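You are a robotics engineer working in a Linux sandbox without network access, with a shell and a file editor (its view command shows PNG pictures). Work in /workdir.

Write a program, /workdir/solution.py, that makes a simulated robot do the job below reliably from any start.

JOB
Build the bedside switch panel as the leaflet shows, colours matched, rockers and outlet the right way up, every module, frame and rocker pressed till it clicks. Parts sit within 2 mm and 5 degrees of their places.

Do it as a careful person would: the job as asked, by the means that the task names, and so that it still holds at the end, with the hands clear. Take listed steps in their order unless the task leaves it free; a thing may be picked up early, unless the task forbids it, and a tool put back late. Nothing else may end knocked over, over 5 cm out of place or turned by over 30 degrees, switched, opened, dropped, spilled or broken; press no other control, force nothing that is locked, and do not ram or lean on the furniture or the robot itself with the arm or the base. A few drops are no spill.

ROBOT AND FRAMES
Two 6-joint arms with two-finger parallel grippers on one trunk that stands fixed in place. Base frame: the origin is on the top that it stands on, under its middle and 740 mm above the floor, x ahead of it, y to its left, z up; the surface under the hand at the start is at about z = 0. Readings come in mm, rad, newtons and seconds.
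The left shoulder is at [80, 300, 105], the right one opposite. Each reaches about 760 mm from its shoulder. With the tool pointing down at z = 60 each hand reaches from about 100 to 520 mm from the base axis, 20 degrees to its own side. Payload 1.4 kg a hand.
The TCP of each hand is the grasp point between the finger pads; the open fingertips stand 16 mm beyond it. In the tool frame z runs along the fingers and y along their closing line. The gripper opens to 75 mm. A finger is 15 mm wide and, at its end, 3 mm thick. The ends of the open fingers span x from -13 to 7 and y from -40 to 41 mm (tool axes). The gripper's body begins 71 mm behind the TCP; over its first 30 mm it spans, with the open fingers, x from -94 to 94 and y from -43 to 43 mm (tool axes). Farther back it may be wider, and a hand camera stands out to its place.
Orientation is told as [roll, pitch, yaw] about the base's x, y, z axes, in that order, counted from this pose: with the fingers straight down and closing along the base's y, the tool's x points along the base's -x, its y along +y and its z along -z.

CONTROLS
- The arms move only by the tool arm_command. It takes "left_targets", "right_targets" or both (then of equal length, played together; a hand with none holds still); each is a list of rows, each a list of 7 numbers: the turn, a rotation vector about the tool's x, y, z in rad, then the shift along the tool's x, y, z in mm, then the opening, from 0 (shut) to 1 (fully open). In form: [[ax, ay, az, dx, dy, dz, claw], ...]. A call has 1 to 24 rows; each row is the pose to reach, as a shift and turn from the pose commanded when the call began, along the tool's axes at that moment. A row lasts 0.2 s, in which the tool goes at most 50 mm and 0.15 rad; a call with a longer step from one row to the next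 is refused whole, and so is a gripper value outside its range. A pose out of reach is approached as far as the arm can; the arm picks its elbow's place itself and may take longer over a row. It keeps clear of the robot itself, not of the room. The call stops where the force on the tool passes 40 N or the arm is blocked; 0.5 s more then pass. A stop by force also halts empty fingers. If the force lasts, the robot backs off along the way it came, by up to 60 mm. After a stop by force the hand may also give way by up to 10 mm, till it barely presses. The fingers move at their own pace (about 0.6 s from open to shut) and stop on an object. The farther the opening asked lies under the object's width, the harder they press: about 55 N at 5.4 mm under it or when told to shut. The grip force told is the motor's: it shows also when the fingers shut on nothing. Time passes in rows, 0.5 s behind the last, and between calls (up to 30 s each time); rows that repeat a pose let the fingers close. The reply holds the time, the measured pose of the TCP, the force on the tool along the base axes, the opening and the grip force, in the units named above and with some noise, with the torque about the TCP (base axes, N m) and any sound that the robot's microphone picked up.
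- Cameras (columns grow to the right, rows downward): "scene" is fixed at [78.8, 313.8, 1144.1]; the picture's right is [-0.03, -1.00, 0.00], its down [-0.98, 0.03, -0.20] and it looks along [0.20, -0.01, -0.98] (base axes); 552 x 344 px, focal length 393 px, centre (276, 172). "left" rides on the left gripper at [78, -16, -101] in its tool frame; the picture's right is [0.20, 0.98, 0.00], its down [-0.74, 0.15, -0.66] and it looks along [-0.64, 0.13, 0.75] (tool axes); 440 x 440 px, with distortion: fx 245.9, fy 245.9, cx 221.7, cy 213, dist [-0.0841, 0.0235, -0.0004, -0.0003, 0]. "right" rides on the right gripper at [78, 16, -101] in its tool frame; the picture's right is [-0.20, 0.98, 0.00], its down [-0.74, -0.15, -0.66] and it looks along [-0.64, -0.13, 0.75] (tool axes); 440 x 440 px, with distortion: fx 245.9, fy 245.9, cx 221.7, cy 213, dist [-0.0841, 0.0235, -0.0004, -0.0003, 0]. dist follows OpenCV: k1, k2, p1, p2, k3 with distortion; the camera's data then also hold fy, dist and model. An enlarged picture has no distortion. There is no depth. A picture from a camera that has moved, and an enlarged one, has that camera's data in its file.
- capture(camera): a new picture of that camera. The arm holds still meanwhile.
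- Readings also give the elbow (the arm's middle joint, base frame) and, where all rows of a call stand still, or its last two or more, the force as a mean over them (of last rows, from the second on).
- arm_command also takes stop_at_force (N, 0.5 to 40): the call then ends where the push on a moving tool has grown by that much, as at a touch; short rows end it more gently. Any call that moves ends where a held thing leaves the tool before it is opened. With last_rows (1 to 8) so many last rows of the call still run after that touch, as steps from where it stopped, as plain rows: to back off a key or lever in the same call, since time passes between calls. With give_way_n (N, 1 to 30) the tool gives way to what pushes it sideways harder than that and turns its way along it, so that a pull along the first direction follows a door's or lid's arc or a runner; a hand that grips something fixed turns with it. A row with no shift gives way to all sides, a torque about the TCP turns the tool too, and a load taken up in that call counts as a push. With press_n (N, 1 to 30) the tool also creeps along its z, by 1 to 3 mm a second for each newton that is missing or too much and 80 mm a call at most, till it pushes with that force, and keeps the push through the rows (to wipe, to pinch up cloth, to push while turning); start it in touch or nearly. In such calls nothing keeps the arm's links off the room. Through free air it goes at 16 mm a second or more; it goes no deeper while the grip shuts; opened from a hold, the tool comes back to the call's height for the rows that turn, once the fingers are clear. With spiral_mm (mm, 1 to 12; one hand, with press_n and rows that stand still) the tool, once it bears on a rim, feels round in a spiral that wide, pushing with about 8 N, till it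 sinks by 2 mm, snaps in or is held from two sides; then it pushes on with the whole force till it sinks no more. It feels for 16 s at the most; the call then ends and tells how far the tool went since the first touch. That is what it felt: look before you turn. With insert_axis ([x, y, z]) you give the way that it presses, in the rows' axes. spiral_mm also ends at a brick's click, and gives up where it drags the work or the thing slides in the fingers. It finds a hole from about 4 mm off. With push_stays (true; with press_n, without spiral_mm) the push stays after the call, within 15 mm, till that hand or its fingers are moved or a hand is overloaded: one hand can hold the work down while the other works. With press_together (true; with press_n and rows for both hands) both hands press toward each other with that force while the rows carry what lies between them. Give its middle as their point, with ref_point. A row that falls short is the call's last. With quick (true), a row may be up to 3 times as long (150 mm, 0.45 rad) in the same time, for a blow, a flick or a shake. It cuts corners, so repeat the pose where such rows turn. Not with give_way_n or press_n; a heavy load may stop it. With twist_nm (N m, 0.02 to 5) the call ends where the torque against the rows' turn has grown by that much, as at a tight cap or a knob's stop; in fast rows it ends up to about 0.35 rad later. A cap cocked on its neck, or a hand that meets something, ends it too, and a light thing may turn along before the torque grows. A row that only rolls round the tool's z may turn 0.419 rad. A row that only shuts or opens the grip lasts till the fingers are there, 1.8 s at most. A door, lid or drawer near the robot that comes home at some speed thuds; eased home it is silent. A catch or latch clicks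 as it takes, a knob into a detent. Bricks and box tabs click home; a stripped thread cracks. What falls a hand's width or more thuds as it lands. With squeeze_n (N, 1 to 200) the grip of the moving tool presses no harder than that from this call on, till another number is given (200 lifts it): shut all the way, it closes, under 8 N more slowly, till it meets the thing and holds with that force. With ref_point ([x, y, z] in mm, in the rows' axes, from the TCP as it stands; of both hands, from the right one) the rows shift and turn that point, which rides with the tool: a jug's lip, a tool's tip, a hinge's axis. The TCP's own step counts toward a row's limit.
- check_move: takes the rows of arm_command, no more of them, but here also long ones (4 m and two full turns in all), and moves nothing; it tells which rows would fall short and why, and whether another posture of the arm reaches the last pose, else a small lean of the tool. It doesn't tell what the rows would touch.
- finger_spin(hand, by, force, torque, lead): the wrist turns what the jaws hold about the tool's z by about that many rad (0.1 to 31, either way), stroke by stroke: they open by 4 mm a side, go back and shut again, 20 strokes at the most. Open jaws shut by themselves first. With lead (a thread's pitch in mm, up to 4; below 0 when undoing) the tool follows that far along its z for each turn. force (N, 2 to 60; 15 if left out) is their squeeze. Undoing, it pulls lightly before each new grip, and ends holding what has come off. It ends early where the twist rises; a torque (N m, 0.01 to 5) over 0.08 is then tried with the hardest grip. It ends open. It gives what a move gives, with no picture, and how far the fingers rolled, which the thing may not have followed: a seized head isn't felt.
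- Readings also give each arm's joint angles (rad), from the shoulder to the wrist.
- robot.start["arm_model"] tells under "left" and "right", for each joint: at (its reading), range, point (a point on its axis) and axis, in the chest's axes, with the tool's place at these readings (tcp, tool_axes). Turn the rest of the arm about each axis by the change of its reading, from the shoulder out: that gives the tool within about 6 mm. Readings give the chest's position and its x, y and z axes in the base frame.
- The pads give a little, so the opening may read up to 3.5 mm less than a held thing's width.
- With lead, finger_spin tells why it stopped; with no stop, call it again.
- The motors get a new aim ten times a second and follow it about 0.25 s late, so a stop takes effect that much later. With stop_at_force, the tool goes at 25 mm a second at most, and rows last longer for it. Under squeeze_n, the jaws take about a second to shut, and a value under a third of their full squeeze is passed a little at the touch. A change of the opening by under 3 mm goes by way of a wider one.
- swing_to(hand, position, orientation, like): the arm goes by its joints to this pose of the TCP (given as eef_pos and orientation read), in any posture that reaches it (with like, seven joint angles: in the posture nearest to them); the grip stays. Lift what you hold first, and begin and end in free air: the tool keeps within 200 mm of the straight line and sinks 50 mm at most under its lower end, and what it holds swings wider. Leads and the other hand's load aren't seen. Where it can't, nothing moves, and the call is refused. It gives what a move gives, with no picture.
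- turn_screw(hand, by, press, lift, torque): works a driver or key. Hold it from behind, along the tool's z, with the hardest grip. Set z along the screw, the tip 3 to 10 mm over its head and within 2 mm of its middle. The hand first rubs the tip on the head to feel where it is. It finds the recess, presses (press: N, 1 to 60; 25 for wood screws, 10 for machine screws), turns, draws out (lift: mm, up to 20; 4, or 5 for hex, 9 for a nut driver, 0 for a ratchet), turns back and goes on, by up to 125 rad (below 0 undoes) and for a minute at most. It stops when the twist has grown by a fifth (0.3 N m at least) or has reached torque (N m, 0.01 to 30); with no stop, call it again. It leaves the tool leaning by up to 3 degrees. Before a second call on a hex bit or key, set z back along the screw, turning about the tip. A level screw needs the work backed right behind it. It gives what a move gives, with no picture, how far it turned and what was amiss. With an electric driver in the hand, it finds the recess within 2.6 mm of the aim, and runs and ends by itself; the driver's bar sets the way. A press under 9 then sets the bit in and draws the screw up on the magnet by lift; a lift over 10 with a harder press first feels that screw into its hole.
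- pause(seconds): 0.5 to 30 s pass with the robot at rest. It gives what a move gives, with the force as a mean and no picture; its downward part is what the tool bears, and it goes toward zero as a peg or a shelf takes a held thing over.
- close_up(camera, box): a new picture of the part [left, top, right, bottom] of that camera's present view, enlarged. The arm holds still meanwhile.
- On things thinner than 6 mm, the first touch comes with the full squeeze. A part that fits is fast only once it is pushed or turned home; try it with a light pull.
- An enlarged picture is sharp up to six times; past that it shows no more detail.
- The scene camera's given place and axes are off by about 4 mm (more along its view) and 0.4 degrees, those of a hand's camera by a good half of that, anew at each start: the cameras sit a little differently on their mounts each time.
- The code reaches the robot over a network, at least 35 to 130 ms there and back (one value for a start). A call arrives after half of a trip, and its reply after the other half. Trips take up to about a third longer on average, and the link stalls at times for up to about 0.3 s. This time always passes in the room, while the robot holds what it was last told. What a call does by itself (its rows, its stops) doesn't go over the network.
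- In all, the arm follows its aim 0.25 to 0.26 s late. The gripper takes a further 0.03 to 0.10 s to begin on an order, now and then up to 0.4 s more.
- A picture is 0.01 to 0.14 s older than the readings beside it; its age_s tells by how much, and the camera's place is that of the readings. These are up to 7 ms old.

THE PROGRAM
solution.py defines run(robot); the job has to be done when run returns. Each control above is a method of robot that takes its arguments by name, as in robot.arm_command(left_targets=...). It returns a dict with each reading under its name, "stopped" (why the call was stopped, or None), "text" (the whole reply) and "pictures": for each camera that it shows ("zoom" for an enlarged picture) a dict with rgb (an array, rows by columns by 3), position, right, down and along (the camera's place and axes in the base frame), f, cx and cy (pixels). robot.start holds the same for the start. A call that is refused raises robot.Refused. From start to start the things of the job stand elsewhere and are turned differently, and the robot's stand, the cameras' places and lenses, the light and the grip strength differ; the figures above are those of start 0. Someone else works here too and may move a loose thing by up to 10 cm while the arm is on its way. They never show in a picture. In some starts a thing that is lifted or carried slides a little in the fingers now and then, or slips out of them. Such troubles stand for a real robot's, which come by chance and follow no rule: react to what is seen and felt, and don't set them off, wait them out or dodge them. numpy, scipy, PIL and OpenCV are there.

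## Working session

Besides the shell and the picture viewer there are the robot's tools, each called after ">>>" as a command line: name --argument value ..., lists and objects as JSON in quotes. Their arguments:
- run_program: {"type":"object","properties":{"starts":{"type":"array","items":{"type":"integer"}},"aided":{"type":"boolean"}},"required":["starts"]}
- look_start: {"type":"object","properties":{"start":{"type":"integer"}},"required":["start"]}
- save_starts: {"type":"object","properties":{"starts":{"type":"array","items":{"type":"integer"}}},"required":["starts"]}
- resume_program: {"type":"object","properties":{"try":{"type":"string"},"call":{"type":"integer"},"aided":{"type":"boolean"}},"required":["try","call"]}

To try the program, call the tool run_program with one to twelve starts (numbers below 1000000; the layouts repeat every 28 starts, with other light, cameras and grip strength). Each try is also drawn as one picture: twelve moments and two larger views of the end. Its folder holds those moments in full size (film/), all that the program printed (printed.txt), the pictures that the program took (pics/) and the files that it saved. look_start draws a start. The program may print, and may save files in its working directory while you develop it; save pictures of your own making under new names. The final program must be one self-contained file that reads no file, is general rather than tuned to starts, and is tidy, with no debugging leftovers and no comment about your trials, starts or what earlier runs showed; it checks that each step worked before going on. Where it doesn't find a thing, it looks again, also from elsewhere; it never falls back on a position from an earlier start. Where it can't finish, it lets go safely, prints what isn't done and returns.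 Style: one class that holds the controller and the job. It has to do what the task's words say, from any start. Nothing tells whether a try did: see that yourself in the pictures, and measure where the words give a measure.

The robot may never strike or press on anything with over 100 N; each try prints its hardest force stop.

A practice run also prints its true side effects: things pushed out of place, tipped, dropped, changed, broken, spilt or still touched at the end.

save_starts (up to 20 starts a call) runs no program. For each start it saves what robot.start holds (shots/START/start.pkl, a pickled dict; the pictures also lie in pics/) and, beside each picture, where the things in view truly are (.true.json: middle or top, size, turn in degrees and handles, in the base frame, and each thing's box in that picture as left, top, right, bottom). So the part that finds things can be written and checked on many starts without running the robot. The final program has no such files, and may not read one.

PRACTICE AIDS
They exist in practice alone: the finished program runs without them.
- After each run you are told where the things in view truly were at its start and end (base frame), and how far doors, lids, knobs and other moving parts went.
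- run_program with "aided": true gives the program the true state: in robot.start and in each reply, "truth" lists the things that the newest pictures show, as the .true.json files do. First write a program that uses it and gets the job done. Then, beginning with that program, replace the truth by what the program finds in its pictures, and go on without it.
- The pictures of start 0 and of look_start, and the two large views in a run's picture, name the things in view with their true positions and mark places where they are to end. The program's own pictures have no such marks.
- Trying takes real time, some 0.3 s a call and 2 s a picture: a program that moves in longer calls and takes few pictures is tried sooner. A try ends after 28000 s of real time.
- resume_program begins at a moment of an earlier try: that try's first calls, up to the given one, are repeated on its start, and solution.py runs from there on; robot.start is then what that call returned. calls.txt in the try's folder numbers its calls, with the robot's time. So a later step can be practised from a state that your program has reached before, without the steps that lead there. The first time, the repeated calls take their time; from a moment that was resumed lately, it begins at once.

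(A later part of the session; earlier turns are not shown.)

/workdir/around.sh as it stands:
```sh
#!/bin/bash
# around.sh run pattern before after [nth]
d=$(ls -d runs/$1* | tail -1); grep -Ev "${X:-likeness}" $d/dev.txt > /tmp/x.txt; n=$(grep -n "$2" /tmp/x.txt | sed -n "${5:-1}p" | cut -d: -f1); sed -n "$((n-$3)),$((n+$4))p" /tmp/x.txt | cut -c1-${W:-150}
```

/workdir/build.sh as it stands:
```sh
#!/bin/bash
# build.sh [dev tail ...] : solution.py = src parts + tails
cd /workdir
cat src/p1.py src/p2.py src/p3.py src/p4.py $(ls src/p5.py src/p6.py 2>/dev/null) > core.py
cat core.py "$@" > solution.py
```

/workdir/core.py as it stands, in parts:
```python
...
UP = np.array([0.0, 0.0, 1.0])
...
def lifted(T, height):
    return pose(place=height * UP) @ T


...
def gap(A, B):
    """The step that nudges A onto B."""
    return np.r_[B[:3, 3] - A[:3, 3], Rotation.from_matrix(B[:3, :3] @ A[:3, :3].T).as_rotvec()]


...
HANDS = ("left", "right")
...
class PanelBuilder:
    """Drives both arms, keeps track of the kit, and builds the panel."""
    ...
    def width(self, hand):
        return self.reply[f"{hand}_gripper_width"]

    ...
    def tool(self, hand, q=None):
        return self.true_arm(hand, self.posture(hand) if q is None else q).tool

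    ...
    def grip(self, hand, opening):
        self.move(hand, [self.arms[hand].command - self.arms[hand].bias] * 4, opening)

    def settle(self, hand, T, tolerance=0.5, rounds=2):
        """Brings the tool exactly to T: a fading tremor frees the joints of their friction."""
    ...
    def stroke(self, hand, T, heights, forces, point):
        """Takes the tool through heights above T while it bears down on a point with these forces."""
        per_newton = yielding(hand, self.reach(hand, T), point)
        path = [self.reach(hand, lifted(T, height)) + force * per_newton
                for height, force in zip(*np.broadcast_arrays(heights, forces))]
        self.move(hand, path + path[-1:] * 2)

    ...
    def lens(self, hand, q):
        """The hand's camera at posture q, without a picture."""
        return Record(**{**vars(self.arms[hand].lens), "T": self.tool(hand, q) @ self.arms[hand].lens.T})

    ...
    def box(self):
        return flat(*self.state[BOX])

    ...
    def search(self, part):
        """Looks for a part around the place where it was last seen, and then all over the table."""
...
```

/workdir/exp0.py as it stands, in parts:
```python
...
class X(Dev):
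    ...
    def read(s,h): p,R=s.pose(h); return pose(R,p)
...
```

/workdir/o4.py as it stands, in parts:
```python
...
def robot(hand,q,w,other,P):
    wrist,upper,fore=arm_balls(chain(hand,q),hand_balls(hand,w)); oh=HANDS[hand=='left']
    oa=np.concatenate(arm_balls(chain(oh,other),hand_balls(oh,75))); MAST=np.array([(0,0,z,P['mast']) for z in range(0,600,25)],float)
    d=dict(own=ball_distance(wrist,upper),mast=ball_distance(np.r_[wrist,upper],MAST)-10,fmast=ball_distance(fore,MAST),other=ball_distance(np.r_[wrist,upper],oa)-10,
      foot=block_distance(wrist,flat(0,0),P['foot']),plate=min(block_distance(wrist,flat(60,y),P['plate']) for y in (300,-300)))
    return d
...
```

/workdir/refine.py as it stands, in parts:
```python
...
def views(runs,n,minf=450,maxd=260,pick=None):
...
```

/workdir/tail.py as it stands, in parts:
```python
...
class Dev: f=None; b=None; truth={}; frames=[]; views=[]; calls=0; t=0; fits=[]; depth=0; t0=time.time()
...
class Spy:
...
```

```bash
cd /workdir && for f in runs/02[2-7]*/dev.txt; do grep -n "pop" $f | cut -c1-80 | sed "s|^|${f:5:11} |"; done; X='likeness|fit v|look v' W=170 ./around.sh 027_start78 'press grey rocker 22' 0 60 2 | head -90
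```

```text
022_start36 819: 266   789   ! arm_command {'heard': 'pop'}
022_start36 1082: 391  1159   ! arm_command {'heard': 'pop'}
023_start37 1702: 535  1423   ! arm_command {'heard': 'snap, pop'}
023_start50 1682: 574  1614   ! arm_command {'heard': 'snap, pop'}
025_start40 1575: 576  1481   ! arm_command {'heard': 'snap, pop'}
025_start43 1389: 409   959     ! arm_command {'heard': 'pop'}
025_start47 2315: 842  2021   ! arm_command {'heard': 'snap, pop'}
026_start58 699: 216   510     ! arm_command {'heard': 'pop'}
026_start60 1257: 498  1258   ! arm_command {'heard': 'snap, pop'}
026_start65 1329: 493  1234   ! arm_command {'heard': 'snap, pop'}
026_start66 1511: 577  1482     ! arm_command {'heard': 'snap, pop'}
027_start68 1387: 496  1256     ! arm_command {'heard': 'snap, pop'}
027_start69 1477: 543  1353     ! arm_command {'heard': 'snap, pop'}
027_start72 1204: 466  1128   ! arm_command {'heard': 'snap, pop'}
027_start73 1301: 509  1305     ! arm_command {'heard': 'snap, pop'}
027_start74 573: 165   404     ! arm_command {'heard': 'pop'}
027_start75 1437: 566  1436     ! arm_command {'heard': 'snap, pop'}
027_start77 1113: 425  1036     ! arm_command {'heard': 'snap, pop'}
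027_start78 1521: 607  1496     ! arm_command {'heard': 'snap, pop'}
027_start78 2221: 762  1848   ! arm_command {'heard': 'pop, pop'}
027_start79 1189: 444  1059     ! arm_command {'heard': 'snap, pop'}
 662  1634 press grey rocker 22
 662  1634   approach grey rocker (294 7 -2)
 665  1646   settled miss [  2.2   0.7 -15.3] [-1.3  0.4 -0. ]
 666  1649   stroke to h 0.0 F 22.0: at [ 2.5  1.1 -6.6] [-0.9 -0.5 -0.2] force [0.7, 2.6, 19.5] w 43.2
 667  1651   stroke to h 16.0 F 0.0: at [1.6 0.1 9.4] [-0.7 -0.1 -0.2] force [0.4, 0.5, -1.7] w 43.2
 667  1651 press grey rocker 30
 667  1651   approach grey rocker (293 8 0)
 668  1652   inspect right grey rocker
 669  1652     box (293 7 0 -90deg up 1.00) err 3.3 -3.5 0.0deg foot 0 tilt 0 errs [-0.3 -0.   0.5  0.3  0.1  1.9  0.1  0.5] [ 3.  3. -1.]
 669  1652     recognise grey rocker 1.95 (294 -38 75 -89deg up 1.00) err 4.7 -3.8 0.6deg foot 75 tilt 1
 669  1652     note grey rocker 1.95 (294 -38 75 -89deg up 1.00) err 4.7 -3.8 0.6deg foot 75 tilt 1
 669  1652 take grey rocker
 669  1652   way left z [ 0.    0.2  -0.98] y [-1.  0.  0.] at [-0. -2. 21.] open 65 effort 2.5 rest 1.9
 671  1658   travelled right [ 0.   -0.45 -0.7  -0.12  0.    0.  ] [ 225. -302.  469.]
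 673  1663   travelled left [-0.97  0.54 -0.44 -0.23  0.17  0.95] [293. -37. 124.]
 674  1663   recognise grey rocker None None
 675  1663   hunt v147 grey rocker [293.74 -37.83  79.76] 100
 676  1663     recognise grey rocker None None
 676  1663     recognise grey rocker None None
 676  1663     recognise grey rocker None None
 676  1663     recognise grey rocker None None
 676  1663     recognise grey rocker None None
 676  1663     recognise grey rocker None None
 676  1663   lose grey rocker [293.74 -37.83  79.76]
 676  1663 search grey rocker
 678  1674   travelled left [-0.1  -0.21  0.17 -0.09 -0.86  1.83] [286. 124. 285.]
 679  1674   box (293 8 0 -90deg up 1.00) err 3.3 -2.2 -0.1deg foot 0 tilt 0 errs [ 0.9 -0.3 -0.3  2.  -1.5  0.3  0.   0.3] [ 7. -1. -6.]
 679  1674   scan v149
 680  1674     recognise grey rocker None None
 680  1674     recognise grey rocker None None
 680  1674   hunt v149 grey rocker [293.74 -37.83  79.76] 150
 681  1674     recognise grey rocker None None
 682  1674     recognise grey rocker None None
 683  1674     recognise grey rocker 1.32 (294 36 79 -82deg up -0.98) err 61.2 339.6 7.5deg foot 432 tilt 68
 683  1674     recognise grey rocker None None
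 684  1674     recognise grey rocker None None
 684  1674     recognise grey rocker None None
 684  1674   note grey rocker 1.32 (294 36 79 -82deg up -0.98) err 61.2 339.6 7.5deg foot 432 tilt 68
 684  1674 take grey rocker
 684  1674   way left z [-0.    0.64  0.76] y [ 1.  0. -0.] at [ -0.  -7. -10.] open 65 effort 18.2 rest 15.0
 687  1692   travelled left [-0.82 -0.06  0.39 -0.87 -0.24 -0.69] [293.  41. 116.]
 688  1692   recognise grey rocker None None
 689  1692   hunt v156 grey rocker [294.18  36.56  74.19] 100
 690  1692     recognise grey rocker None None
 690  1692     recognise grey rocker None None
 691  1692     recognise grey rocker None None
 691  1692     recognise grey rocker None None
 691  1692     recognise grey rocker None None
 692  1692     recognise grey rocker None None
 692  1692   lose grey rocker [294.18  36.56  74.19]
 692  1692 search grey rocker
 695  1709   travelled left [-0.02 -0.21  0.17 -0.09 -0.86  1.83] [300. 143. 283.]
 696  1709   box (293 9 0 -90deg up 1.00) err 3.4 -1.2 -0.2deg foot 0 tilt 0 errs [ 0.9 -0.3 -0.3  2.  -1.5  0.3  0.   0.3] [ 7. -1. -6.]
 696  1709   scan v160
 697  1709     recognise grey rocker None None
 697  1709     recognise grey rocker None None
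 697  1709   hunt v160 grey rocker [294.18  36.56  74.19] 150
 698  1709     recognise grey rocker None None
 699  1709     recognise grey rocker None None
 700  1709     recognise grey rocker None None
 701  1709     recognise grey rocker None None
```

```bash
cd /workdir && for s in 72 73 75 77 79; do echo == $s; X='likeness|fit v|look v|held off|approach' W=150 ./around.sh 027_start$s 'snap, pop' 3 14; done
```

```text
== 72
 463  1119     stroke to h 18.0 F 0.0: at [ 0.9 -0.  16.5] [ 0.2 -0.  -0.2] force [-0.2, 0.1, -0.8] w 51.3
 463  1119 press grey rocker 22
 465  1125   settled miss [0.8 0.1 0.4] [ 0.1 -0.1 -0.2]
 466  1128   ! arm_command {'heard': 'snap, pop'}
 466  1128   stroke to h 0.0 F 22.0: at [-1.2 -2.6 -2. ] [-0.8  0.6 -0.1] force [0.5, -0.6, 20.0] w 22.6
 467  1130   stroke to h 16.0 F 0.0: at [ 0.2 -0.  13.8] [-0.2  0.  -0.1] force [-0.4, -0.2, -1.5] w 22.2
 467  1130 press grey rocker 30
 468  1131   inspect left grey rocker
 469  1131     box (285 302 0 -87deg up 1.00) err 0.8 -1.3 0.4deg foot 0 tilt 0 errs [ 0.4 -0.3  0.  -0.4 -0.5  1.7  0.1  0.3] [-1. -1. -3.]
 469  1131     recognise grey rocker 2.16 (287 259 60 -86deg up 1.00) err 0.2 -0.6 0.8deg foot 60 tilt 0
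 469  1131     note grey rocker 2.16 None
 469  1131 press grey rocker 30
 471  1138   settled miss [-0.   0.3  0.2] [ 0.  -0.1 -0.1]
 472  1141   stroke to h 0.0 F 30.0: at [-3.1 -2.8 -5.6] [-0.8  1.  -0.1] force [-1.3, -0.2, 24.5] w 22.2
 473  1143   stroke to h 16.0 F 0.0: at [-0.3 -0.3 14.6] [ 0.  0. -0.] force [-0.4, 0.0, 0.4] w 22.4
 473  1143 press grey rocker 30
 474  1144   inspect left grey rocker
 475  1144     box (285 302 0 -87deg up 1.00) err 0.7 -1.1 0.4deg foot 0 tilt 0 errs [ 0.4 -0.3  0.  -0.4 -0.5  1.7  0.1  0.3] [-1. -1. -3.]
== 73
 503  1284     line_up right (43 0 60) (246 -6 -1)
 505  1295       settled miss [ 0.9  0.7 -0.2] [-0.   0.1  0. ]
 507  1301       settled miss [-0.3  0.2 -0.5] [-0.1 -0.   0.2]
 509  1305     ! arm_command {'heard': 'snap, pop'}
 509  1305     stroke to h 0.0 F 3.0: at [ 0.  -0.5  0.3] [ 0.3 -0.3 -0. ] force [0.1, 1.6, 3.6] w 43.1
 510  1306     grip 51.6 -> 51.1
 511  1308     stroke to h 18.0 F 0.0: at [-1.5 -1.6 15.6] [-0.3  0.2  0.1] force [0.2, -0.1, -1.1] w 51.1
 511  1308 press grey rocker 22
 513  1314   settled miss [ 0.3 -0.2  0.2] [ 0.1 -0.2 -0.1]
 514  1317   stroke to h 0.0 F 22.0: at [ 0.8 -2.1 -1.1] [-0.7 -0.4  0.1] force [0.4, 0.2, 22.4] w 22.4
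 515  1320   stroke to h 16.0 F 0.0: at [-0.8 -1.3 14.3] [-0.3  0.2 -0.2] force [-0.3, 0.3, -0.4] w 22.3
 515  1320 press grey rocker 30
 516  1320   inspect right grey rocker
 517  1320     box (246 -6 0 -109deg up 1.00) err -1.3 1.6 -0.0deg foot 0 tilt 0 errs [-0.5 -0.   0.3 -0.4  0.6  3.9  0.   0.3] [-0.  3. -0.]
 517  1320     recognise grey rocker 2.00 (231 -47 59 -109deg up 1.00) err -1.8 2.2 0.4deg foot 60 tilt 0
 517  1320     note grey rocker 2.00 None
 517  1320 press grey rocker 30
 519  1327   settled miss [-1.  -1.  -0.6] [-0.  0.  0.]
== 75
 559  1410     line_up right (43 0 60) (298 15 -1)
 561  1421       settled miss [ 0.4 -0.3 -0.3] [-0.   0.1 -0.1]
 564  1433       settled miss [0.1 0.2 0.5] [-0.   0.1  0.1]
 566  1436     ! arm_command {'heard': 'snap, pop'}
 566  1436     stroke to h 0.0 F 3.0: at [ 0.2 -0.5  0.7] [-0.  -0.1 -0.1] force [-1.0, -1.1, 3.5] w 43.5
 567  1438     grip 52.0 -> 51.5
 568  1440     stroke to h 18.0 F 0.0: at [-0.8  0.  17.4] [-0.1  0.  -0.2] force [-0.7, 0.3, -0.7] w 51.5
 568  1440 press grey rocker 22
 570  1446   settled miss [-0.3  0.4 -0.3] [-0.1  0.  -0. ]
 571  1449   stroke to h 0.0 F 22.0: at [ 1.6 -0.6 -1.1] [-0.5 -0.3 -0. ] force [-0.6, -1.3, 20.4] w 21.9
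 572  1451   stroke to h 16.0 F 0.0: at [-0.1 -0.9 14.2] [-0.3  0.1 -0.1] force [0.3, 0.3, -0.5] w 21.8
 572  1451 press grey rocker 30
 573  1452   inspect right grey rocker
 574  1452     box (298 14 0 -88deg up 1.00) err 0.8 -1.9 -0.5deg foot 0 tilt 0 errs [-0.5 -0.2 -0.2  0.5  0.6 -2.8  0.   0.3] [ 2. -1. -2.]
 574  1452     recognise grey rocker 2.06 (299 -29 59 -88deg up 1.00) err 0.5 -1.9 0.0deg foot 60 tilt 0
 574  1452     note grey rocker 2.06 None
 574  1452 press grey rocker 30
 576  1459   settled miss [ 0.2 -0.  -0.2] [-0.2  0.1 -0.1]
== 77
 421  1021     box (259 312 0 -82deg up 1.00) err 0.5 -0.4 -0.5deg foot 0 tilt 0 errs [ 0.  -0.  -0.5  0.3 -1.  -4.   0.1  0.3] [-1. -1. -3.]
 421  1021     line_up left (43 0 60) (260 311 -1)
 423  1032       settled miss [-0.1 -0.1  0.2] [ 0.  -0.2 -0. ]
 425  1036     ! arm_command {'heard': 'snap, pop'}
 425  1036     stroke to h 0.0 F 3.0: at [ 0.1 -0.3 -0.2] [ 0.2 -0.   0.1] force [0.1, 0.5, 3.2] w 43.3
 426  1037     grip 51.8 -> 52.1
 427  1039     stroke to h 18.0 F 0.0: at [-0.3 -0.9 16.6] [ 0.   0.  -0.1] force [-1.4, 0.4, -0.3] w 52.4
 427  1039 press grey rocker 22
 429  1045   settled miss [ 0.1 -0.4  0.1] [ 0.1 -0.1 -0.1]
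 430  1048   stroke to h 0.0 F 22.0: at [-1.8 -2.7 -2.1] [-0.9  0.5 -0. ] force [-0.9, -1.1, 20.0] w 21.9
 431  1050   stroke to h 16.0 F 0.0: at [-0.5 -0.8 14.2] [-0.1 -0.  -0. ] force [-0.2, -0.2, -0.3] w 22.0
 431  1050 press grey rocker 30
 432  1051   inspect left grey rocker
 433  1051     box (259 312 0 -83deg up 1.00) err 0.3 -0.5 -0.6deg foot 0 tilt 0 errs [ 0.  -0.  -0.5  0.3 -1.  -4.   0.1  0.3] [-1. -1. -3.]
 433  1051     recognise grey rocker 2.19 (264 270 61 -82deg up 1.00) err -0.6 -0.0 0.5deg foot 60 tilt 0
 433  1051     note grey rocker 2.19 None
 433  1051 press grey rocker 30
 435  1058   settled miss [ 0.5 -0.1 -0. ] [-0.2  0.  -0.1]
== 79
 438  1043       settled miss [ 0.2  0.1 -0.6] [ 0.1 -0.2  0.1]
 440  1049       settled miss [ 0.1  0.3 -0.6] [ 0.  -0.2 -0.1]
 442  1055       settled miss [ 0.3  0.2 -0.7] [-0.1 -0.1  0.1]
 444  1059     ! arm_command {'heard': 'snap, pop'}
 444  1059     stroke to h 0.0 F 3.0: at [-0.   0.5 -0.3] [0.3 0.  0.1] force [0.5, -0.1, 2.5] w 43.2
 445  1060     grip 51.7 -> 51.2
 446  1062     stroke to h 18.0 F 0.0: at [ 0.8 -0.2 16.2] [-0.1  0.2 -0.1] force [-0.5, -0.2, -0.9] w 51.6
 446  1062 press grey rocker 22
 448  1068   settled miss [0.8 0.1 0. ] [ 0.  -0.2  0.3]
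 449  1072   stroke to h 0.0 F 22.0: at [-4.7  2.8 -3.3] [ 1.2  0.9 -0.3] force [0.6, -0.2, 19.3] w 22.4
 450  1074   stroke to h 16.0 F 0.0: at [ 1.4  0.1 13.6] [ 0.  -0.1 -0. ] force [-0.3, -0.2, -0.8] w 22.4
 450  1074 press grey rocker 30
 451  1075   inspect left grey rocker
 452  1075     box (297 325 0 -90deg up 1.00) err 0.7 -0.2 0.2deg foot 0 tilt 0 errs [-0.5 -0.7  0.3  5.8  0.4  0.6  0.   0.3] [25.  0. -6.]
 452  1075     recognise grey rocker 1.74 (297 281 60 -90deg up 1.00) err -0.2 -0.9 -0.8deg foot 60 tilt 0
 452  1075     note grey rocker 1.74 None
 452  1075 press grey rocker 30
 454  1082   settled miss [ 0.7  0.1 -0.4] [ 0.1 -0.2  0.1]
```

```bash
cd /workdir && cat > a.py <<'E'
import re,glob,collections
for f in sorted(glob.glob('runs/02[3-7]*/dev.txt')):
    L=open(f).read().split('\n'); name=None; step=None; out=collections.defaultdict(list)
    for i,l in enumerate(L):
        m=re.search(r' take (.*)',l)
        if m: name=m[1]
        if ' insert ' in l: step='in'
        if re.search(r'\d press ',l): step='pr'
        m=re.search(r"'heard': '(.*?)'",l)
        if m and name and 'rocker' in name:
            out[name[:3]+name[3]].append(step+':'+m[1].replace('snap','S').replace('pop','P').replace(', ',''))
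    print(f[5:-8],' '.join('%s %s'%(k,','.join(v)) for k,v in out.items()))
E
python3 a.py; python3 - <<'E'
import pickle
V=pickle.load(open('/workdir/runs/027_start78/views.pkl','rb'))
for v in V:
    if v['call'] in (598,606,615,621,625,630,633,636,650,669):
        t=v['truth']
        print(v['call'],{k:(t[k]['centre'],t[k]['yaw'],t[k]['tilt']) for k in ('grey module','grey rocker')})
print(t['grey module'])
E
```

```text
023_start35 red  pr:S gree pr:S blue pr:S yell pr:S grey pr:S
023_start36 red  pr:S gree pr:S blue pr:S yell in:S grey pr:S
023_start37 red  pr:S gree pr:S blue pr:S yell pr:S grey pr:SP
023_start38 red  pr:S gree pr:S blue pr:S yell pr:S grey pr:S
023_start39 red  pr:S gree pr:S blue pr:S yell pr:S grey pr:S
023_start40 
023_start41 
023_start48 red  pr:S gree pr:S
023_start50 red  pr:S gree pr:S blue pr:S yell pr:S grey pr:SP
023_start54 red  pr:S gree pr:S blue pr:S yell pr:S grey in:S
025_start40 red  pr:S gree pr:S blue pr:S yell pr:S grey pr:SP
025_start41 red  pr:S gree pr:S blue pr:S yell pr:S grey pr:S
025_start42 red  pr:thud,pr:S gree pr:S blue pr:S yell pr:thud,pr:S grey in:thud,pr:S
025_start43 red  pr:S gree pr:S yell pr:S grey pr:thud,pr:S
025_start44 
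025_start45 gree pr:S blue pr:S yell pr:S grey pr:S
025_start47 red  pr:S gree pr:thud,pr:S blue pr:thud,pr:S yell pr:S grey pr:SP
025_start48 red  pr:S gree pr:S yell pr:S grey pr:S
025_start49 red  pr:S gree pr:S blue pr:S yell pr:S grey pr:S
025_start54 red  pr:S gree pr:S blue pr:S yell pr:S grey pr:S
026_start56 red  pr:S blue pr:S yell pr:S grey pr:S
026_start57 red  pr:S gree pr:S blue pr:S yell pr:S grey pr:S
026_start58 red  pr:S gree pr:S blue pr:S yell pr:S grey pr:S
026_start59 red  pr:S gree pr:S blue pr:S yell pr:S grey pr:S
026_start60 red  pr:S gree pr:S blue pr:S yell pr:S grey pr:SP
026_start61 
026_start62 red  pr:S gree pr:S blue pr:S yell pr:S grey pr:S
026_start63 red  pr:S gree pr:S blue pr:S yell pr:S grey pr:S
026_start64 red  pr:S gree pr:S blue pr:S yell pr:S grey pr:S
026_start65 red  pr:S gree pr:S blue pr:S yell pr:S grey pr:SP
026_start66 red  pr:S gree pr:S blue pr:S yell pr:S grey in:SP
026_start67 
027_start68 red  pr:S gree pr:S blue in:S yell in:S grey in:SP
027_start69 red  in:S gree pr:S blue in:S yell in:S grey in:SP
027_start70 red  in:S gree in:S
027_start71 red  pr:S gree in:S blue pr:S yell in:S grey pr:S
027_start72 red  in:S gree in:S blue in:S yell in:S grey pr:SP
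027_start73 red  in:S gree in:S blue in:S yell in:S grey in:SP
027_start74 red  in:S gree in:S blue in:S yell in:S grey pr:S
027_start75 red  in:S gree pr:S blue in:S yell in:S grey in:SP
027_start76 red  pr:S gree in:S blue pr:S yell in:S grey pr:S
027_start77 red  pr:S gree in:S blue in:S yell in:S grey in:SP
027_start78 red  in:S gree pr:S blue in:S yell pr:S grey in:SP,pr:thud,pr:PP
027_start79 red  in:S gree in:S blue pr:S yell in:S grey in:SP
598 {'grey module': ([290.0, -33.0, 46.0], -90.0, 0), 'grey rocker': ([291.0, -37.0, 83.0], -90.0, 1)}
606 {'grey module': ([290.0, -33.0, 46.0], -90.0, 0), 'grey rocker': ([289.0, -33.0, 74.0], -90.0, 0)}
615 {'grey module': ([289.0, -33.0, 46.0], -90.0, 0), 'grey rocker': ([289.0, -33.0, 65.0], -90.0, 0)}
621 {'grey module': ([289.0, -33.0, 46.0], -90.0, 0), 'grey rocker': ([289.0, -33.0, 65.0], -90.0, 0)}
625 {'grey module': ([289.0, -33.0, 46.0], -90.0, 0), 'grey rocker': ([289.0, -33.0, 65.0], -90.0, 0)}
630 {'grey module': ([289.0, -34.0, 66.0], -90.0, 0), 'grey rocker': ([289.0, -34.0, 85.0], -90.0, 0)}
633 {'grey module': ([291.0, -31.0, 70.0], -91.0, 0), 'grey rocker': ([291.0, -32.0, 89.0], -90.0, 0)}
636 {'grey module': ([289.0, -32.0, 69.0], -90.0, 2), 'grey rocker': ([289.0, -32.0, 88.0], -90.0, 2)}
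650 {'grey module': ([290.0, -33.0, 46.0], -90.0, 1), 'grey rocker': ([290.0, -33.0, 65.0], -90.0, 2)}
669 {'grey module': ([289.0, -34.0, 62.0], -90.0, 1), 'grey rocker': ([289.0, -34.0, 80.0], -90.0, 1)}
{'name': 'grey switch module', 'centre': [289.0, -34.0, 62.0], 'size': [45.0, 45.0, 36.0], 'yaw': -90.0, 'tilt': 1, 'foot_top_z': [43.0, 80.0]}
```

```bash
cd /workdir && ls runs/027_start78 | grep -v '^view[0-9]' ; sed -n '605,613p' runs/027_start78/calls.txt | cut -c1-260; cat runs/027_start78/printed.txt
```

```text
calls.txt
dev.txt
film
film.png
pics
printed.txt
solution.py
views.pkl
605 1492.7 s arm_command
606 1492.8 s close_up
607 1496.3 s arm_command
608 1497.7 s arm_command
609 1499.3 s arm_command
610 1500.6 s arm_command
611 1505.8 s arm_command
612 1509.0 s arm_command
613 1511.0 s arm_command
grey rocker: right arm: stopped in row 3 (right hand): the force on the tool passed its limit at 41 N (the readings are from after the stop); the commanded pose is now the measured one
grey rocker: the fingers met something
grey rocker: the fingers missed it
grey rocker: the fingers missed it
grey rocker: the fingers missed it
Not done: grey rocker
```

```bash
cd /workdir && grep -n '^ 646.*!' runs/027_start78/dev.txt; grep -n "heard" runs/027_start78/dev.txt | cut -c1-90; X='likeness|fit v|look v' W=170 ./around.sh 027_start78 'take grey module' 0 24; sed -n 1,80p src/p3.py | head -5; cat old/exp0.py 2>/dev/null | head -5; cat exp0.py | head -80
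```

```text
1628: 646  1590       ! arm_command {'stopped': 'stopped in row 3 (right hand): the force on the tool passed its limit at 41 N (the readings are from after the stop); the commanded pose is now the measured one', 'stopped in row 3 (right hand)': 'the force on the tool passed its limit at 41 N (the readings are from after the stop); the commanded pose is now the measured one'}
484: 112   268     ! arm_command {'heard': 'snap'}
573: 154   371     ! arm_command {'heard': 'snap'}
623: 178   436     ! arm_command {'heard': 'snap'}
702: 215   529     ! arm_command {'heard': 'snap'}
745: 235   578     ! arm_command {'heard': 'snap'}
896: 318   793     ! arm_command {'heard': 'snap'}
945: 344   855   ! arm_command {'heard': 'snap'}
997: 367   910   ! arm_command {'heard': 'snap'}
1044: 390   963   ! arm_command {'heard': 'snap'}
1090: 411  1010   ! arm_command {'heard': 'snap'}
1143: 431  1057     ! arm_command {'heard': 'snap'}
1280: 488  1194   ! arm_command {'heard': 'snap'}
1368: 530  1298     ! arm_command {'heard': 'snap'}
1468: 582  1433   ! arm_command {'heard': 'snap'}
1521: 607  1496     ! arm_command {'heard': 'snap, pop'}
1995: 718  1757   ! arm_command {'heard': 'thud'}
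2221: 762  1848   ! arm_command {'heard': 'pop, pop'}
 218   534 take grey module
 218   534   way left z [ 0.  0. -1.] y [ 1. -0.  0.] at [-0. -1. 42.] open 65 effort 0.4 rest 0.4
 221   540   travelled left [-0.37  0.52 -0.18 -0.37  0.03  0.28] [399. 161.  67.]
 222   540   recognise grey module 1.97 (398 164 -1 86deg up 1.00) err 1.2 0.1 0.2deg foot 0 tilt 0
 222   540   note grey module 1.97 (398 164 0 86deg up 1.00) err 0.7 -0.1 0.2deg foot 0 tilt 0
 223   546   settled miss [ 0.2 -0.4  0.1] [ 0.1 -0.   0.1]
 224   548   stroke to h 0.0 F 0.8: at [ 0.  -0.2  0.4] [ 0.  -0.2  0.1] force [0.5, -0.7, 0.5] w 64.8
 225   550   grip 0 -> 43.6
 225   550   lose grey module [398.18 164.07  17.25]
 226   552   stroke to h 24.0 F 0.0: at [-0.7 -0.4 19.9] [0.3 0.4 0. ] force [-0.3, 0.1, -1.4] w 43.6
 227   552   held off [0.8 0.2 0.4] [ 0.   0.6 -0.1]
 227   552 deliver left
 227   552   insert left (43 0 28)
 229   558     travelled left [-0.9   0.65 -0.56 -0.12  0.03  0.88] [295. -33. 108.]
 230   558     held off [0.8 0.1 0.8] [-0.   0.3 -0.1]
 230   558     box (294 8 0 -90deg up 1.00) err 3.5 -1.5 -0.1deg foot 0 tilt 0 errs [ 0.9 -0.2 -0.2  1.8 -1.5  0.3  0.   0.3] [ 7. -2. -5.]
 230   558     line_up left (43 0 28) (293 8 1)
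 232   569       settled miss [ 0.6  0.1 -0.6] [ 0.  -0.1 -0.2]
 233   569       held off [ 0.9 -0.   0.4] [ 0.1  0.4 -0. ]
 234   574     stroke to h 14.5 F 3.0: at [0.3 0.6 8.6] [ 0.6  0.2 -0.1] force [-1.0, 2.4, -2.1] w 43.6
 235   578     ! arm_command {'heard': 'snap'}
 235   578     stroke to h 0.0 F 24.0: at [-0.2  0.4 -3.3] [ 0.6  0.4 -0.1] force [0.2, -1.1, 22.4] w 43.6
 236   580     stroke to h 0.0 F 1.0: at [-0.8 -0.4 -0.3] [ 0.1  0.1 -0.2] force [1.1, -2.2, 1.9] w 43.6
 237   581     grip 52.1 -> 51.8
 238   583     stroke to h 18.0 F 0.0: at [-0.4 -0.1 19.6] [-0.   0.1  0.1] force [-0.8, 0.6, 0.7] w 51.8
# ------------------------------------------------------------------------------------------ vision

def camera_pose(picture):
    axes = np.array([picture["right"], picture["down"], picture["along"]], float).T
    return pose(Rotation.from_matrix(axes).as_matrix(), picture["position"])
OFF={'left':np.radians([-1.23,.425,-.094,-.344,2.763,-3.151]),'right':np.radians([1.103,.618,.552,-.999,-2.114,-.168])}
MT={'left':np.array([.92,-1.74,-1.9]),'right':np.array([1,1.93,-1.07])}
def boxs(L=173.2,Wd=44.1,hh=20.25,depth=27,base=20,top=52,nw=19.7,bw=42.3,off=11.4,py=-31.5,pw=15.75,ph=8.75,ly=-52,lw=101,lh=11.8,bv=1.5,sv=.3,bl=378.5,bwid=119):
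    holes=[(g+s*off,nw) for g in GANGS[:2] for s in (-1,1)]+[(g,bw) for g in GANGS[2:]]
    xs=[-L]+[x+s*w/2 for x,w in holes for s in (-1,1)]+[L]
    S=[prism(rect(0,s*(Wd+hh)/2,2*L,Wd-hh),base,top,'steel',sv) for s in (-1,1)]
    S+=[prism(rect((a+b)/2,0,b-a,2*hh),base,top,'steel',sv) for a,b in zip(xs[::2],xs[1::2])]
    S+=[prism(rect(x,0,w,2*hh),base,top-depth,'steel') for x,w in holes]
    S+=[prism(rect(x,py,pw,ph),top,top,c) for (x,w),c in zip(holes,('red','green','blue','yellow','grey'))]
    S+=[prism(rect(0,0,bl,bwid),0,base,'base',bv),prism(rect(0,ly,lw,lh),base,base,'cream')]
    return S
BOX=shape(boxs())
def module(c,big): return [prism(rect(0,0,41 if big else 18,39.4),0,24,'black'),prism(rect(0,0,45 if big else 22,45),24,32,c,.6),prism(rect(0,0,10.2,24.3),32,36,'white',.6)]
def outlet(): return [prism(rect(0,0,41,39.4),0,24,'black'),prism(rect(0,0,45,45),24,37,'cream',.6)]+[prism(rect(x,y,2,7,a),37,37,'black') for x,y,a in((6.35,11,0),(-6.35,11,0),(0,-2,0),(7,-13,.525),(-7,-13,-.525))]
def rocker(c,big):
    w=45 if big else 22
    return [prism(rect(0,0,w,44),0,10,'cream',.6),prism(rect(0,10.75,w-2.5,20.5),10,10,c)]
def frame(o=84,i=46,bv=1):
    O=rect(0,0,o,o);I=rect(0,0,i,i)
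    return [prism(np.array([O[k],O[(k+1)%4],I[(k+1)%4],I[k]]),0,12,'cream',bv) for k in range(4)]
FX=np.array([[13.44,-3.71,0,6.81,1.71],[2.04,-14.49,0,6.91,3.94],[-13.94,-29.14,.83,6.78,6.78],[-42,-53.71,2.37,7.2,18.33]])
def fing(w):
    S=[]
    for s in (-1,1):
        rr=[np.array([[a,s*(w/2+e),z],[b,s*(w/2+e),z],[b,s*(w/2+t),z],[a,s*(w/2+t),z]]) for z,a,e,b,t in FX]
        S+=[hull(np.r_[u,v],'finger') for u,v in zip(rr,rr[1:])]
    S.append(hull([[x,y,z] for x in (-90,25) for y in (-70,70) for z in (-42,-95)],'finger'))
    return shape(S)
class X(Dev):
    def __init__(s,robot):
        super().__init__(robot); s.M={}; s.n=0; s.rest={}
        for h in BASE:
            s.M[h]=pose(np.array([[0.20*-SG[h],0.98,0],[-.74,-.15*SG[h],-.66],[-.64,-.13*SG[h],.75]]).T,[78.2,15.7*SG[h],-100.6])
            u,_,vt=np.linalg.svd(s.M[h][:3,:3]); s.M[h][:3,:3]=u@vt
    def read(s,h): p,R=s.pose(h); return pose(R,p)
    def true(s,h):
        p,R=fk(h,ik(h,*s.pose(h))+OFF[h]); return pose(R,p)
    def toread(s,h,T):
        p,R=fk(h,ik(h,T[:3,3],T[:3,:3])-OFF[h]); return pose(R,p)
    def aim(s,h,T):
        G=s.toread(h,T); C=nudge(pose(s.cmd[h][1],s.cmd[h][0]),gap(s.read(h),G)); return C[:3,3],C[:3,:3]
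    def goto(s,h,T,n=2,joint=False,**kw):
        for i in range(n):
            (s.joint if joint and i==0 else s.line)(h,*s.aim(h,T),hold=2,**kw)
            e=gap(s.true(h),T)
            if np.abs(e[:3]).max()<.4 and np.abs(e[3:]).max()<.005: break
        print('goto',i,e*[1,1,1,57.3,57.3,57.3],'F',s.last[h+'_contact_force'])
    def say(s,h,tag):
        r=s.last; T=s.true(h)
        print(tag,'t',r['t'],T[:3,3],np.degrees(R2rpy(T[:3,:3])),'F',r[h+'_contact_force'],'w',r[h+'_gripper_width'],r[h+'_gripper_force'],'stop',r['stopped'],{k:v for k,v in r.items() if not k.startswith(('left_','right_','chest')) and k not in('t','text','pictures','stopped','truth')})
    def zoom(s,h,P,half):
        v=NS(T=s.true(h)@s.M[h],f=245.9,c=np.array([221.7,213]),k=np.array([-.0841,.0235]))
        u=np.clip(proj(v,np.array(P,float)),half,440-half)
        pic=s.pic(h,[u[0]-half,u[1]-half,u[0]+half,u[1]+half]); v=view(pic); M=inv(s.read(h))@v.T; M[:3,3]+=MT[h]; v.T=s.true(h)@M
        s.oth=[(fing(s.last[h+'_gripper_width']),s.true(h))]
        return v
    def show(s,v,rs): s.n+=1; cv2.imwrite('o%02d.png'%s.n,overlay(v,rs,1.5))
    def resync(s,h):
        p,R=s.pose(h); s.swing(h,p,R)
def things(robot):
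    T={}
    for t in __import__('json').load(open('/workdir/shots/27/pics/000_scene.true.json'))['things'] if 0 else robot.start['truth']: T.setdefault(t['name'],[]).append(pose(rz(np.radians(t['yaw'])),[*t['centre'][:2],0]))
    return T
def at(x,y,yaw): return pose(rz(np.radians(yaw)),[x,y,0])
def grip(z,yaw=0,tilt=0,x=0,y=0): return pose(rz(yaw)@ry(tilt)@R0,[x,y,z])
def up(T,z): return pose(None,[0,0,z])@T
def pick(d,h,P,m,G,claw=.9,mid=25):
    d.goto(h,up(P@G,70),joint=True,claw=claw,n=1); d.goto(h,up(P@G,30))
    v=d.zoom(h,P[:3,3]+[0,0,mid],90); r=fit(v,m,P,np.diag([4,4,2,.01,.01,.04])**2,d.oth); d.show(v,[r]); print('part',r.score,gap(P,r.T)); P=r.T
    d.goto(h,P@G,n=3); d.line(h,d.cmd[h][0],hold=4,claw=0); d.say(h,'gripped'); print(gap(P@G,d.true(h))); held=inv(d.true(h))@P
    d.goto(h,up(P@G,90),n=1); return held
def over(d,h,B,S,m,held,z,scene,dx=(0,0),zf=None):
    d.goto(h,up(B@S@inv(held),z+25),joint=True,n=1); d.goto(h,up(B@S@inv(held),z+6))
    v=d.zoom(h,apply(d.true(h)@held,np.array([0,0,0.])),130); A=shape(boxs()+scene)
    r=fit(v,m,d.true(h)@held,np.diag([2,2,2,.02,.04,.02])**2,d.oth+[(A,B)]); print('held',r.score,gap(d.true(h)@held,r.T)); held=inv(d.true(h))@r.T
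    rb=fit(v,A,B,np.diag([3,3,2,.01,.01,.01])**2,d.oth+[(m,r.T)]); print('box',rb.score,gap(B@S,rb.T@S)); d.show(v,[r,rb])
    T=rb.T@pose(None,[dx[0],dx[1],0])@S@inv(held)
    d.goto(h,up(T,z),n=4); d.say(h,'over'); print('seat z',T[2,3]); return T,rb.T
def moved(solids,T):
    return [NS(planes=s.planes@inv(T),lines=[(apply(T,a),apply(T,b),T[:3,:3]@o) for a,b,o in s.lines],colour=s.colour,bevel=s.bevel) for s in solids]
```

```bash
cd /workdir
cat > res.py <<'E'

# ---- resume helper
class Restart:
    def __init__(s,r):
        s.r=r; s.Refused=r.Refused; s.start=dict(r.start); pics={}
        for h in HANDS: pics[h]=r.capture(camera=h)['pictures'][h]
        s.start['pictures']=pics
    def __getattr__(s,n): return getattr(s.r,n)
def restore(robot,runname,call):
    import re as _re
    Dev.f=open('dev.txt','w')
    b=PanelBuilder(Spy(Restart(robot)))
    V=[v for v in pickle.load(open('/workdir/runs/%s/views.pkl'%runname,'rb')) if v['call']<=call]; v=V[-1]
    b.state,b.doubt,b.box_found,b.active=v['state'].copy(),v['doubt'].copy(),True,v['hand']
    for p in b.parts: p.seated=p.name in v['seated']
    for h in HANDS:
        arm=b.arms[h]; mine=[w for w in V if w['hand']==h]; arm.opening=b.width(h)
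        if len(mine)>2: arm.calibrated=True; arm.shift=mine[-1]['mount'][:3,3]-arm.lens.T[:3,3]
        arm.parked=h!=b.active
    b.limits=Record(left=b.box[1,3]+380,right=b.box[1,3]-380,far=520)
    return b,v
def tell(b,hand,T,tag):
    g=gap(T,b.tool(hand)); print(tag,'at',g[:3].round(1),'F',b.reply[hand+'_contact_force'],'w',b.width(hand),b.reply.get('heard'))
def truth(b,hand,*names):
    r=b.robot.capture(camera=hand); print('   ',[(n,Dev.truth[n]['centre'],Dev.truth[n]['tilt']) for n in names if n in Dev.truth])
E
cat > x4.py <<'E'
def run(robot):
    b,v=restore(robot,'027_start78',609); h='right'
    T=lifted(b.tool(h),-15); c=T[:3,3]-10*UP
    b.arms[h].opening=52
    b.settle(h,lifted(T,14),tolerance=1)
    b.stroke(h,T,np.linspace(12,0,7),0.8,c); tell(b,h,T,'down')
    b.grip(h,0); tell(b,h,T,'grip')
    for lift in (2,5,9,14):
        b.stroke(h,T,np.linspace(1,lift+2,4),0,c); tell(b,h,T,'lift %d'%lift); truth(b,h,'grey module','grey rocker')
        b.stroke(h,T,np.linspace(lift,0,8),np.linspace(0,3,8),c); tell(b,h,T,' F3')
        for F in (8,15,26):
            b.stroke(h,T,0,np.linspace(F-5,F,3),c); tell(b,h,T,' F%d'%F)
        b.stroke(h,T,0,[12,5,1],c); tell(b,h,T,' relax'); truth(b,h,'grey module','grey rocker')
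        if 'snap' in b.sounds: break
E
./build.sh tail.py res.py x4.py
```

```text
(no output)
```

>>> resume_program --try "027_start78" --call 609 --aided true

```text
start 78: the program ran to its end; ended at 1560 s after 39 calls; force stops 0; side effects: rocker main is still touched; picture: runs/028_start78/film.png
truly, at the start (base frame, mm): switch box middle [290.0, 10.0, 26.0], turned -90.0 degrees; red switch module middle [139.0, 186.0, 18.0], turned -176.0 degrees; do-not-disturb rocker middle [305.0, -316.0, 5.0], turned 145.0 degrees; green switch module middle [574.0, 297.0, 18.0], turned 115.0 degrees; make-up-room rocker middle [271.0, -229.0, 5.0], turned 165.0 degrees; blue switch module middle [353.0, 253.0, 18.0], turned -94.0 degrees; bed lamp rocker middle [234.0, -338.0, 5.0], turned 145.0 degrees; yellow switch module middle [145.0, 326.0, 18.0], turned -55.0 degrees; desk lamp rocker middle [383.0, -221.0, 5.0], turned 4.0 degrees; grey switch module middle [397.0, 164.0, 18.0], turned -94.0 degrees; master rocker middle [446.0, -281.0, 5.0], turned 143.0 degrees; outlet module middle [468.0, 386.0, 18.0], turned 152.0 degrees; cover frame middle [481.0, 198.0, 6.0], turned -93.0 degrees; cover frame middle [458.0, 64.0, 6.0], turned 113.0 degrees; cover frame middle [423.0, -59.0, 6.0], turned -93.0 degrees; cover frame middle [457.0, -168.0, 6.0], turned -96.0 degrees
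truly, at the end (base frame, mm): switch box middle [290.0, 10.0, 26.0], turned -90.0 degrees; do-not-disturb rocker middle [290.0, 150.0, 65.0], turned -90.0 degrees; make-up-room rocker middle [290.0, 127.0, 65.0], turned -89.0 degrees; bed lamp rocker middle [290.0, 64.0, 65.0], turned -90.0 degrees; desk lamp rocker middle [290.0, 41.0, 65.0], turned -90.0 degrees; master rocker middle [290.0, -34.0, 65.0], turned -90.0 degrees; outlet module middle [289.0, -119.0, 46.0], turned -90.0 degrees; cover frame middle [290.0, 139.0, 58.0], turned 88.0 degrees; cover frame middle [290.0, 53.0, 58.0], turned -1.0 degrees; cover frame middle [289.0, -33.0, 58.0], turned -90.0 degrees; cover frame middle [289.0, -119.0, 58.0], turned 180.0 degrees; leaflet middle [645.0, 25.0, 133.0], turned -91.0 degrees; drip grid middle [322.0, -423.0, 13.0], turned 0.0 degrees
down at [0.4 1.1 1.2] F [0.6, 0.8, 0.4] w 51.3 None
grip at [2.4 1.2 1.2] F [-0.1, -0.1, 0.7] w 0.0 None
lift 2 at [ 1.5 -0.2  4.6] F [0.5, 0.2, -0.1] w 0.0 None
    [('grey module', [290.0, -33.0, 46.0], 0), ('grey rocker', [290.0, -33.0, 65.0], 0)]
 F3 at [1.1 0.  0.9] F [0.2, 0.8, 2.3] w 0.0 None
 F8 at [0.9 0.3 0.2] F [-0.3, 0.4, 7.1] w 0.0 None
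 F15 at [ 0.5  0.5 -0.8] F [-0.6, -0.4, 14.2] w 0.0 None
 F26 at [-0.3  0.3 -2.4] F [1.6, 1.5, 24.6] w 0.0 None
 relax at [ 1.1 -0.4  1. ] F [-0.2, -0.7, 0.6] w 0.0 None
    [('grey module', [290.0, -33.0, 46.0], 0), ('grey rocker', [290.0, -33.0, 65.0], 0)]
lift 5 at [ 0.7 -0.9  6. ] F [-0.8, 0.3, -1.4] w 0.0 None
    [('grey module', [290.0, -33.0, 46.0], 0), ('grey rocker', [290.0, -33.0, 65.0], 0)]
 F3 at [1.3 0.4 0.8] F [-1.2, -0.6, 2.6] w 0.0 None
 F8 at [1.  0.7 0.3] F [1.2, 1.4, 7.7] w 0.0 None
 F15 at [ 0.3  0.9 -0.7] F [-0.1, 0.1, 13.0] w 0.0 None
 F26 at [-0.4  0.9 -2.1] F [-0.5, -0.5, 24.3] w 0.0 None
 relax at [1.2 0.  1.2] F [0.1, 0.8, 0.6] w 0.0 None
    [('grey module', [290.0, -34.0, 46.0], 0), ('grey rocker', [290.0, -34.0, 65.0], 0)]
lift 9 at [ 0.9 -0.2 12.4] F [-1.3, -0.3, -0.1] w 0.0 None
    [('grey module', [290.0, -34.0, 46.0], 0), ('grey rocker', [290.0, -34.0, 65.0], 0)]
 F3 at [0.3 0.2 0.8] F [0.4, 0.6, 2.4] w 0.0 None
 F8 at [0.3 0.5 0.4] F [0.6, 0.0, 8.0] w 0.0 None
 F15 at [-0.4  0.8 -0.6] F [-0.3, 1.1, 14.5] w 0.0 None
 F26 at [-0.6  0.6 -2.1] F [0.3, -0.4, 23.7] w 0.0 None
 relax at [ 0.4 -0.2  0.9] F [-0.5, -1.2, 0.7] w 0.0 None
    [('grey module', [290.0, -34.0, 46.0], 0), ('grey rocker', [290.0, -34.0, 65.0], 0)]
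lift 14 at [ 1.1 -0.1 15.5] F [-0.8, 0.5, -0.5] w 0.0 None
    [('grey module', [290.0, -34.0, 46.0], 0), ('grey rocker', [290.0, -34.0, 65.0], 0)]
 F3 at [ 0.4 -0.2  0.8] F [-1.1, -2.2, 1.8] w 0.0 None
 F8 at [-0.1  0.1  0. ] F [0.0, 0.9, 8.8] w 0.0 None
 F15 at [-0.7  0.8 -0.6] F [-1.5, -1.9, 13.4] w 0.0 None
 F26 at [-1.   0.8 -1.8] F [-0.6, -0.4, 23.3] w 0.0 None
 relax at [ 0.2 -0.2  1.1] F [-0.6, -0.8, 0.8] w 0.0 None
    [('grey module', [290.0, -34.0, 46.0], 0), ('grey rocker', [290.0, -34.0, 65.0], 0)]
```

```bash
cd /workdir && sed -i 's/lifted(b.tool(h),-15)/lifted(b.tool(h),-19.3)/' x4.py && ./build.sh tail.py res.py x4.py
```

```text
(no output)
```

>>> resume_program --try "027_start78" --call 609 --aided true

```text
start 78: the program ran to its end; ended at 1555 s after 38 calls; force stops 0; side effects: rocker main is still touched; picture: runs/029_start78/film.png
truly, at the start (base frame, mm): switch box middle [290.0, 10.0, 26.0], turned -90.0 degrees; red switch module middle [139.0, 186.0, 18.0], turned -176.0 degrees; do-not-disturb rocker middle [305.0, -316.0, 5.0], turned 145.0 degrees; green switch module middle [574.0, 297.0, 18.0], turned 115.0 degrees; make-up-room rocker middle [271.0, -229.0, 5.0], turned 165.0 degrees; blue switch module middle [353.0, 253.0, 18.0], turned -94.0 degrees; bed lamp rocker middle [234.0, -338.0, 5.0], turned 145.0 degrees; yellow switch module middle [145.0, 326.0, 18.0], turned -55.0 degrees; desk lamp rocker middle [383.0, -221.0, 5.0], turned 4.0 degrees; grey switch module middle [397.0, 164.0, 18.0], turned -94.0 degrees; master rocker middle [446.0, -281.0, 5.0], turned 143.0 degrees; outlet module middle [468.0, 386.0, 18.0], turned 152.0 degrees; cover frame middle [481.0, 198.0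, 6.0], turned -93.0 degrees; cover frame middle [458.0, 64.0, 6.0], turned 113.0 degrees; cover frame middle [423.0, -59.0, 6.0], turned -93.0 degrees; cover frame middle [457.0, -168.0, 6.0], turned -96.0 degrees
truly, at the end (base frame, mm): switch box middle [290.0, 10.0, 26.0], turned -90.0 degrees; do-not-disturb rocker middle [290.0, 150.0, 65.0], turned -90.0 degrees; make-up-room rocker middle [290.0, 127.0, 65.0], turned -89.0 degrees; bed lamp rocker middle [290.0, 64.0, 65.0], turned -90.0 degrees; desk lamp rocker middle [290.0, 41.0, 65.0], turned -90.0 degrees; grey switch module middle [289.0, -33.0, 46.0], turned -90.0 degrees; master rocker middle [289.0, -33.0, 65.0], turned -90.0 degrees; outlet module middle [289.0, -119.0, 46.0], turned -90.0 degrees; cover frame middle [290.0, 139.0, 58.0], turned 88.0 degrees; cover frame middle [290.0, 53.0, 58.0], turned -1.0 degrees; cover frame middle [290.0, -33.0, 58.0], turned -90.0 degrees; cover frame middle [289.0, -119.0, 58.0], turned -180.0 degrees; leaflet middle [645.0, 25.0, 133.0], turned -91.0 degrees; drip grid middle [322.0, -423.0, 13.0], turned 0.0 degrees
down at [-0.3  0.4 -0.1] F [0.7, 0.0, 1.3] w 51.3 None
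grip at [ 0.1  0.4 -0.1] F [0.8, 0.5, 2.2] w 43.5 None
lift 2 at [ 0.2 -0.3  3.3] F [-0.3, 0.0, -0.5] w 43.5 None
    [('grey module', [289.0, -33.0, 49.0], 0), ('grey rocker', [290.0, -34.0, 68.0], 0)]
 F3 at [-0.2  0.3  0.4] F [0.9, 0.7, 3.9] w 43.5 None
 F8 at [-0.3  0.5 -0.8] F [-1.0, -0.1, 7.1] w 43.5 None
 F15 at [-0.3  0.4 -1.6] F [-0.5, 0.4, 13.8] w 43.5 None
 F26 at [-0.9  1.  -2.9] F [-0.3, 0.3, 24.1] w 43.5 None
 relax at [-0.1 -0.3 -0.2] F [-0.6, 0.3, 0.4] w 43.5 None
    [('grey module', [289.0, -34.0, 46.0], 0), ('grey rocker', [290.0, -34.0, 65.0], 0)]
lift 5 at [ 0.3 -0.5  4.3] F [-0.9, -0.8, -0.8] w 43.5 None
    [('grey module', [289.0, -34.0, 50.0], 0), ('grey rocker', [289.0, -34.0, 69.0], 0)]
 F3 at [-0.   0.2  0.8] F [-0.9, 0.0, 3.5] w 43.5 None
 F8 at [-0.7  1.1 -0.7] F [0.1, -0.1, 6.4] w 43.5 None
 F15 at [-0.7  0.8 -1.5] F [-0.7, -0.2, 14.4] w 43.5 None
 F26 at [-1.7  1.5 -3. ] F [-0.5, -0.8, 25.0] w 43.5 None
 relax at [-0.3  0.   0.1] F [-1.2, -0.6, 0.3] w 43.5 None
    [('grey module', [289.0, -33.0, 46.0], 0), ('grey rocker', [289.0, -33.0, 65.0], 0)]
lift 9 at [-0.2  0.1  8.9] F [-1.0, -1.0, -0.9] w 43.5 None
    [('grey module', [289.0, -34.0, 55.0], 0), ('grey rocker', [289.0, -33.0, 74.0], 0)]
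 F3 at [-0.3  0.7  0.5] F [-0.6, -0.3, 4.2] w 43.5 None
 F8 at [-0.3  0.8 -0.7] F [0.0, 1.8, 8.5] w 43.5 None
 F15 at [-1.2  1.6 -1.6] F [-0.4, 1.4, 14.9] w 43.5 None
 F26 at [-1.3  1.5 -3.1] F [-1.0, 0.8, 25.1] w 43.5 None
 relax at [-0.2  0.6 -0.1] F [-0.5, -0.2, 1.3] w 43.5 None
    [('grey module', [289.0, -33.0, 46.0], 0), ('grey rocker', [289.0, -33.0, 65.0], 0)]
lift 14 at [-0.2  0.5 13.5] F [0.4, -0.5, -1.5] w 43.5 None
    [('grey module', [289.0, -33.0, 59.0], 0), ('grey rocker', [289.0, -33.0, 78.0], 0)]
 F3 at [-0.2  0.7 -0.3] F [-1.6, -0.3, 2.1] w 43.5 None
 F8 at [-0.4  1.  -0.8] F [0.7, 1.9, 7.3] w 43.5 None
 F15 at [-0.5  1.1 -1.8] F [-0.7, -0.1, 13.9] w 43.5 None
 F26 at [-1.5  1.5 -2.8] F [-0.2, 0.3, 24.6] w 43.5 None
 relax at [-0.1  0.4 -0.2] F [-0.7, -0.2, -0.2] w 43.5 None
    [('grey module', [289.0, -33.0, 46.0], 0), ('grey rocker', [289.0, -33.0, 65.0], 0)]
```

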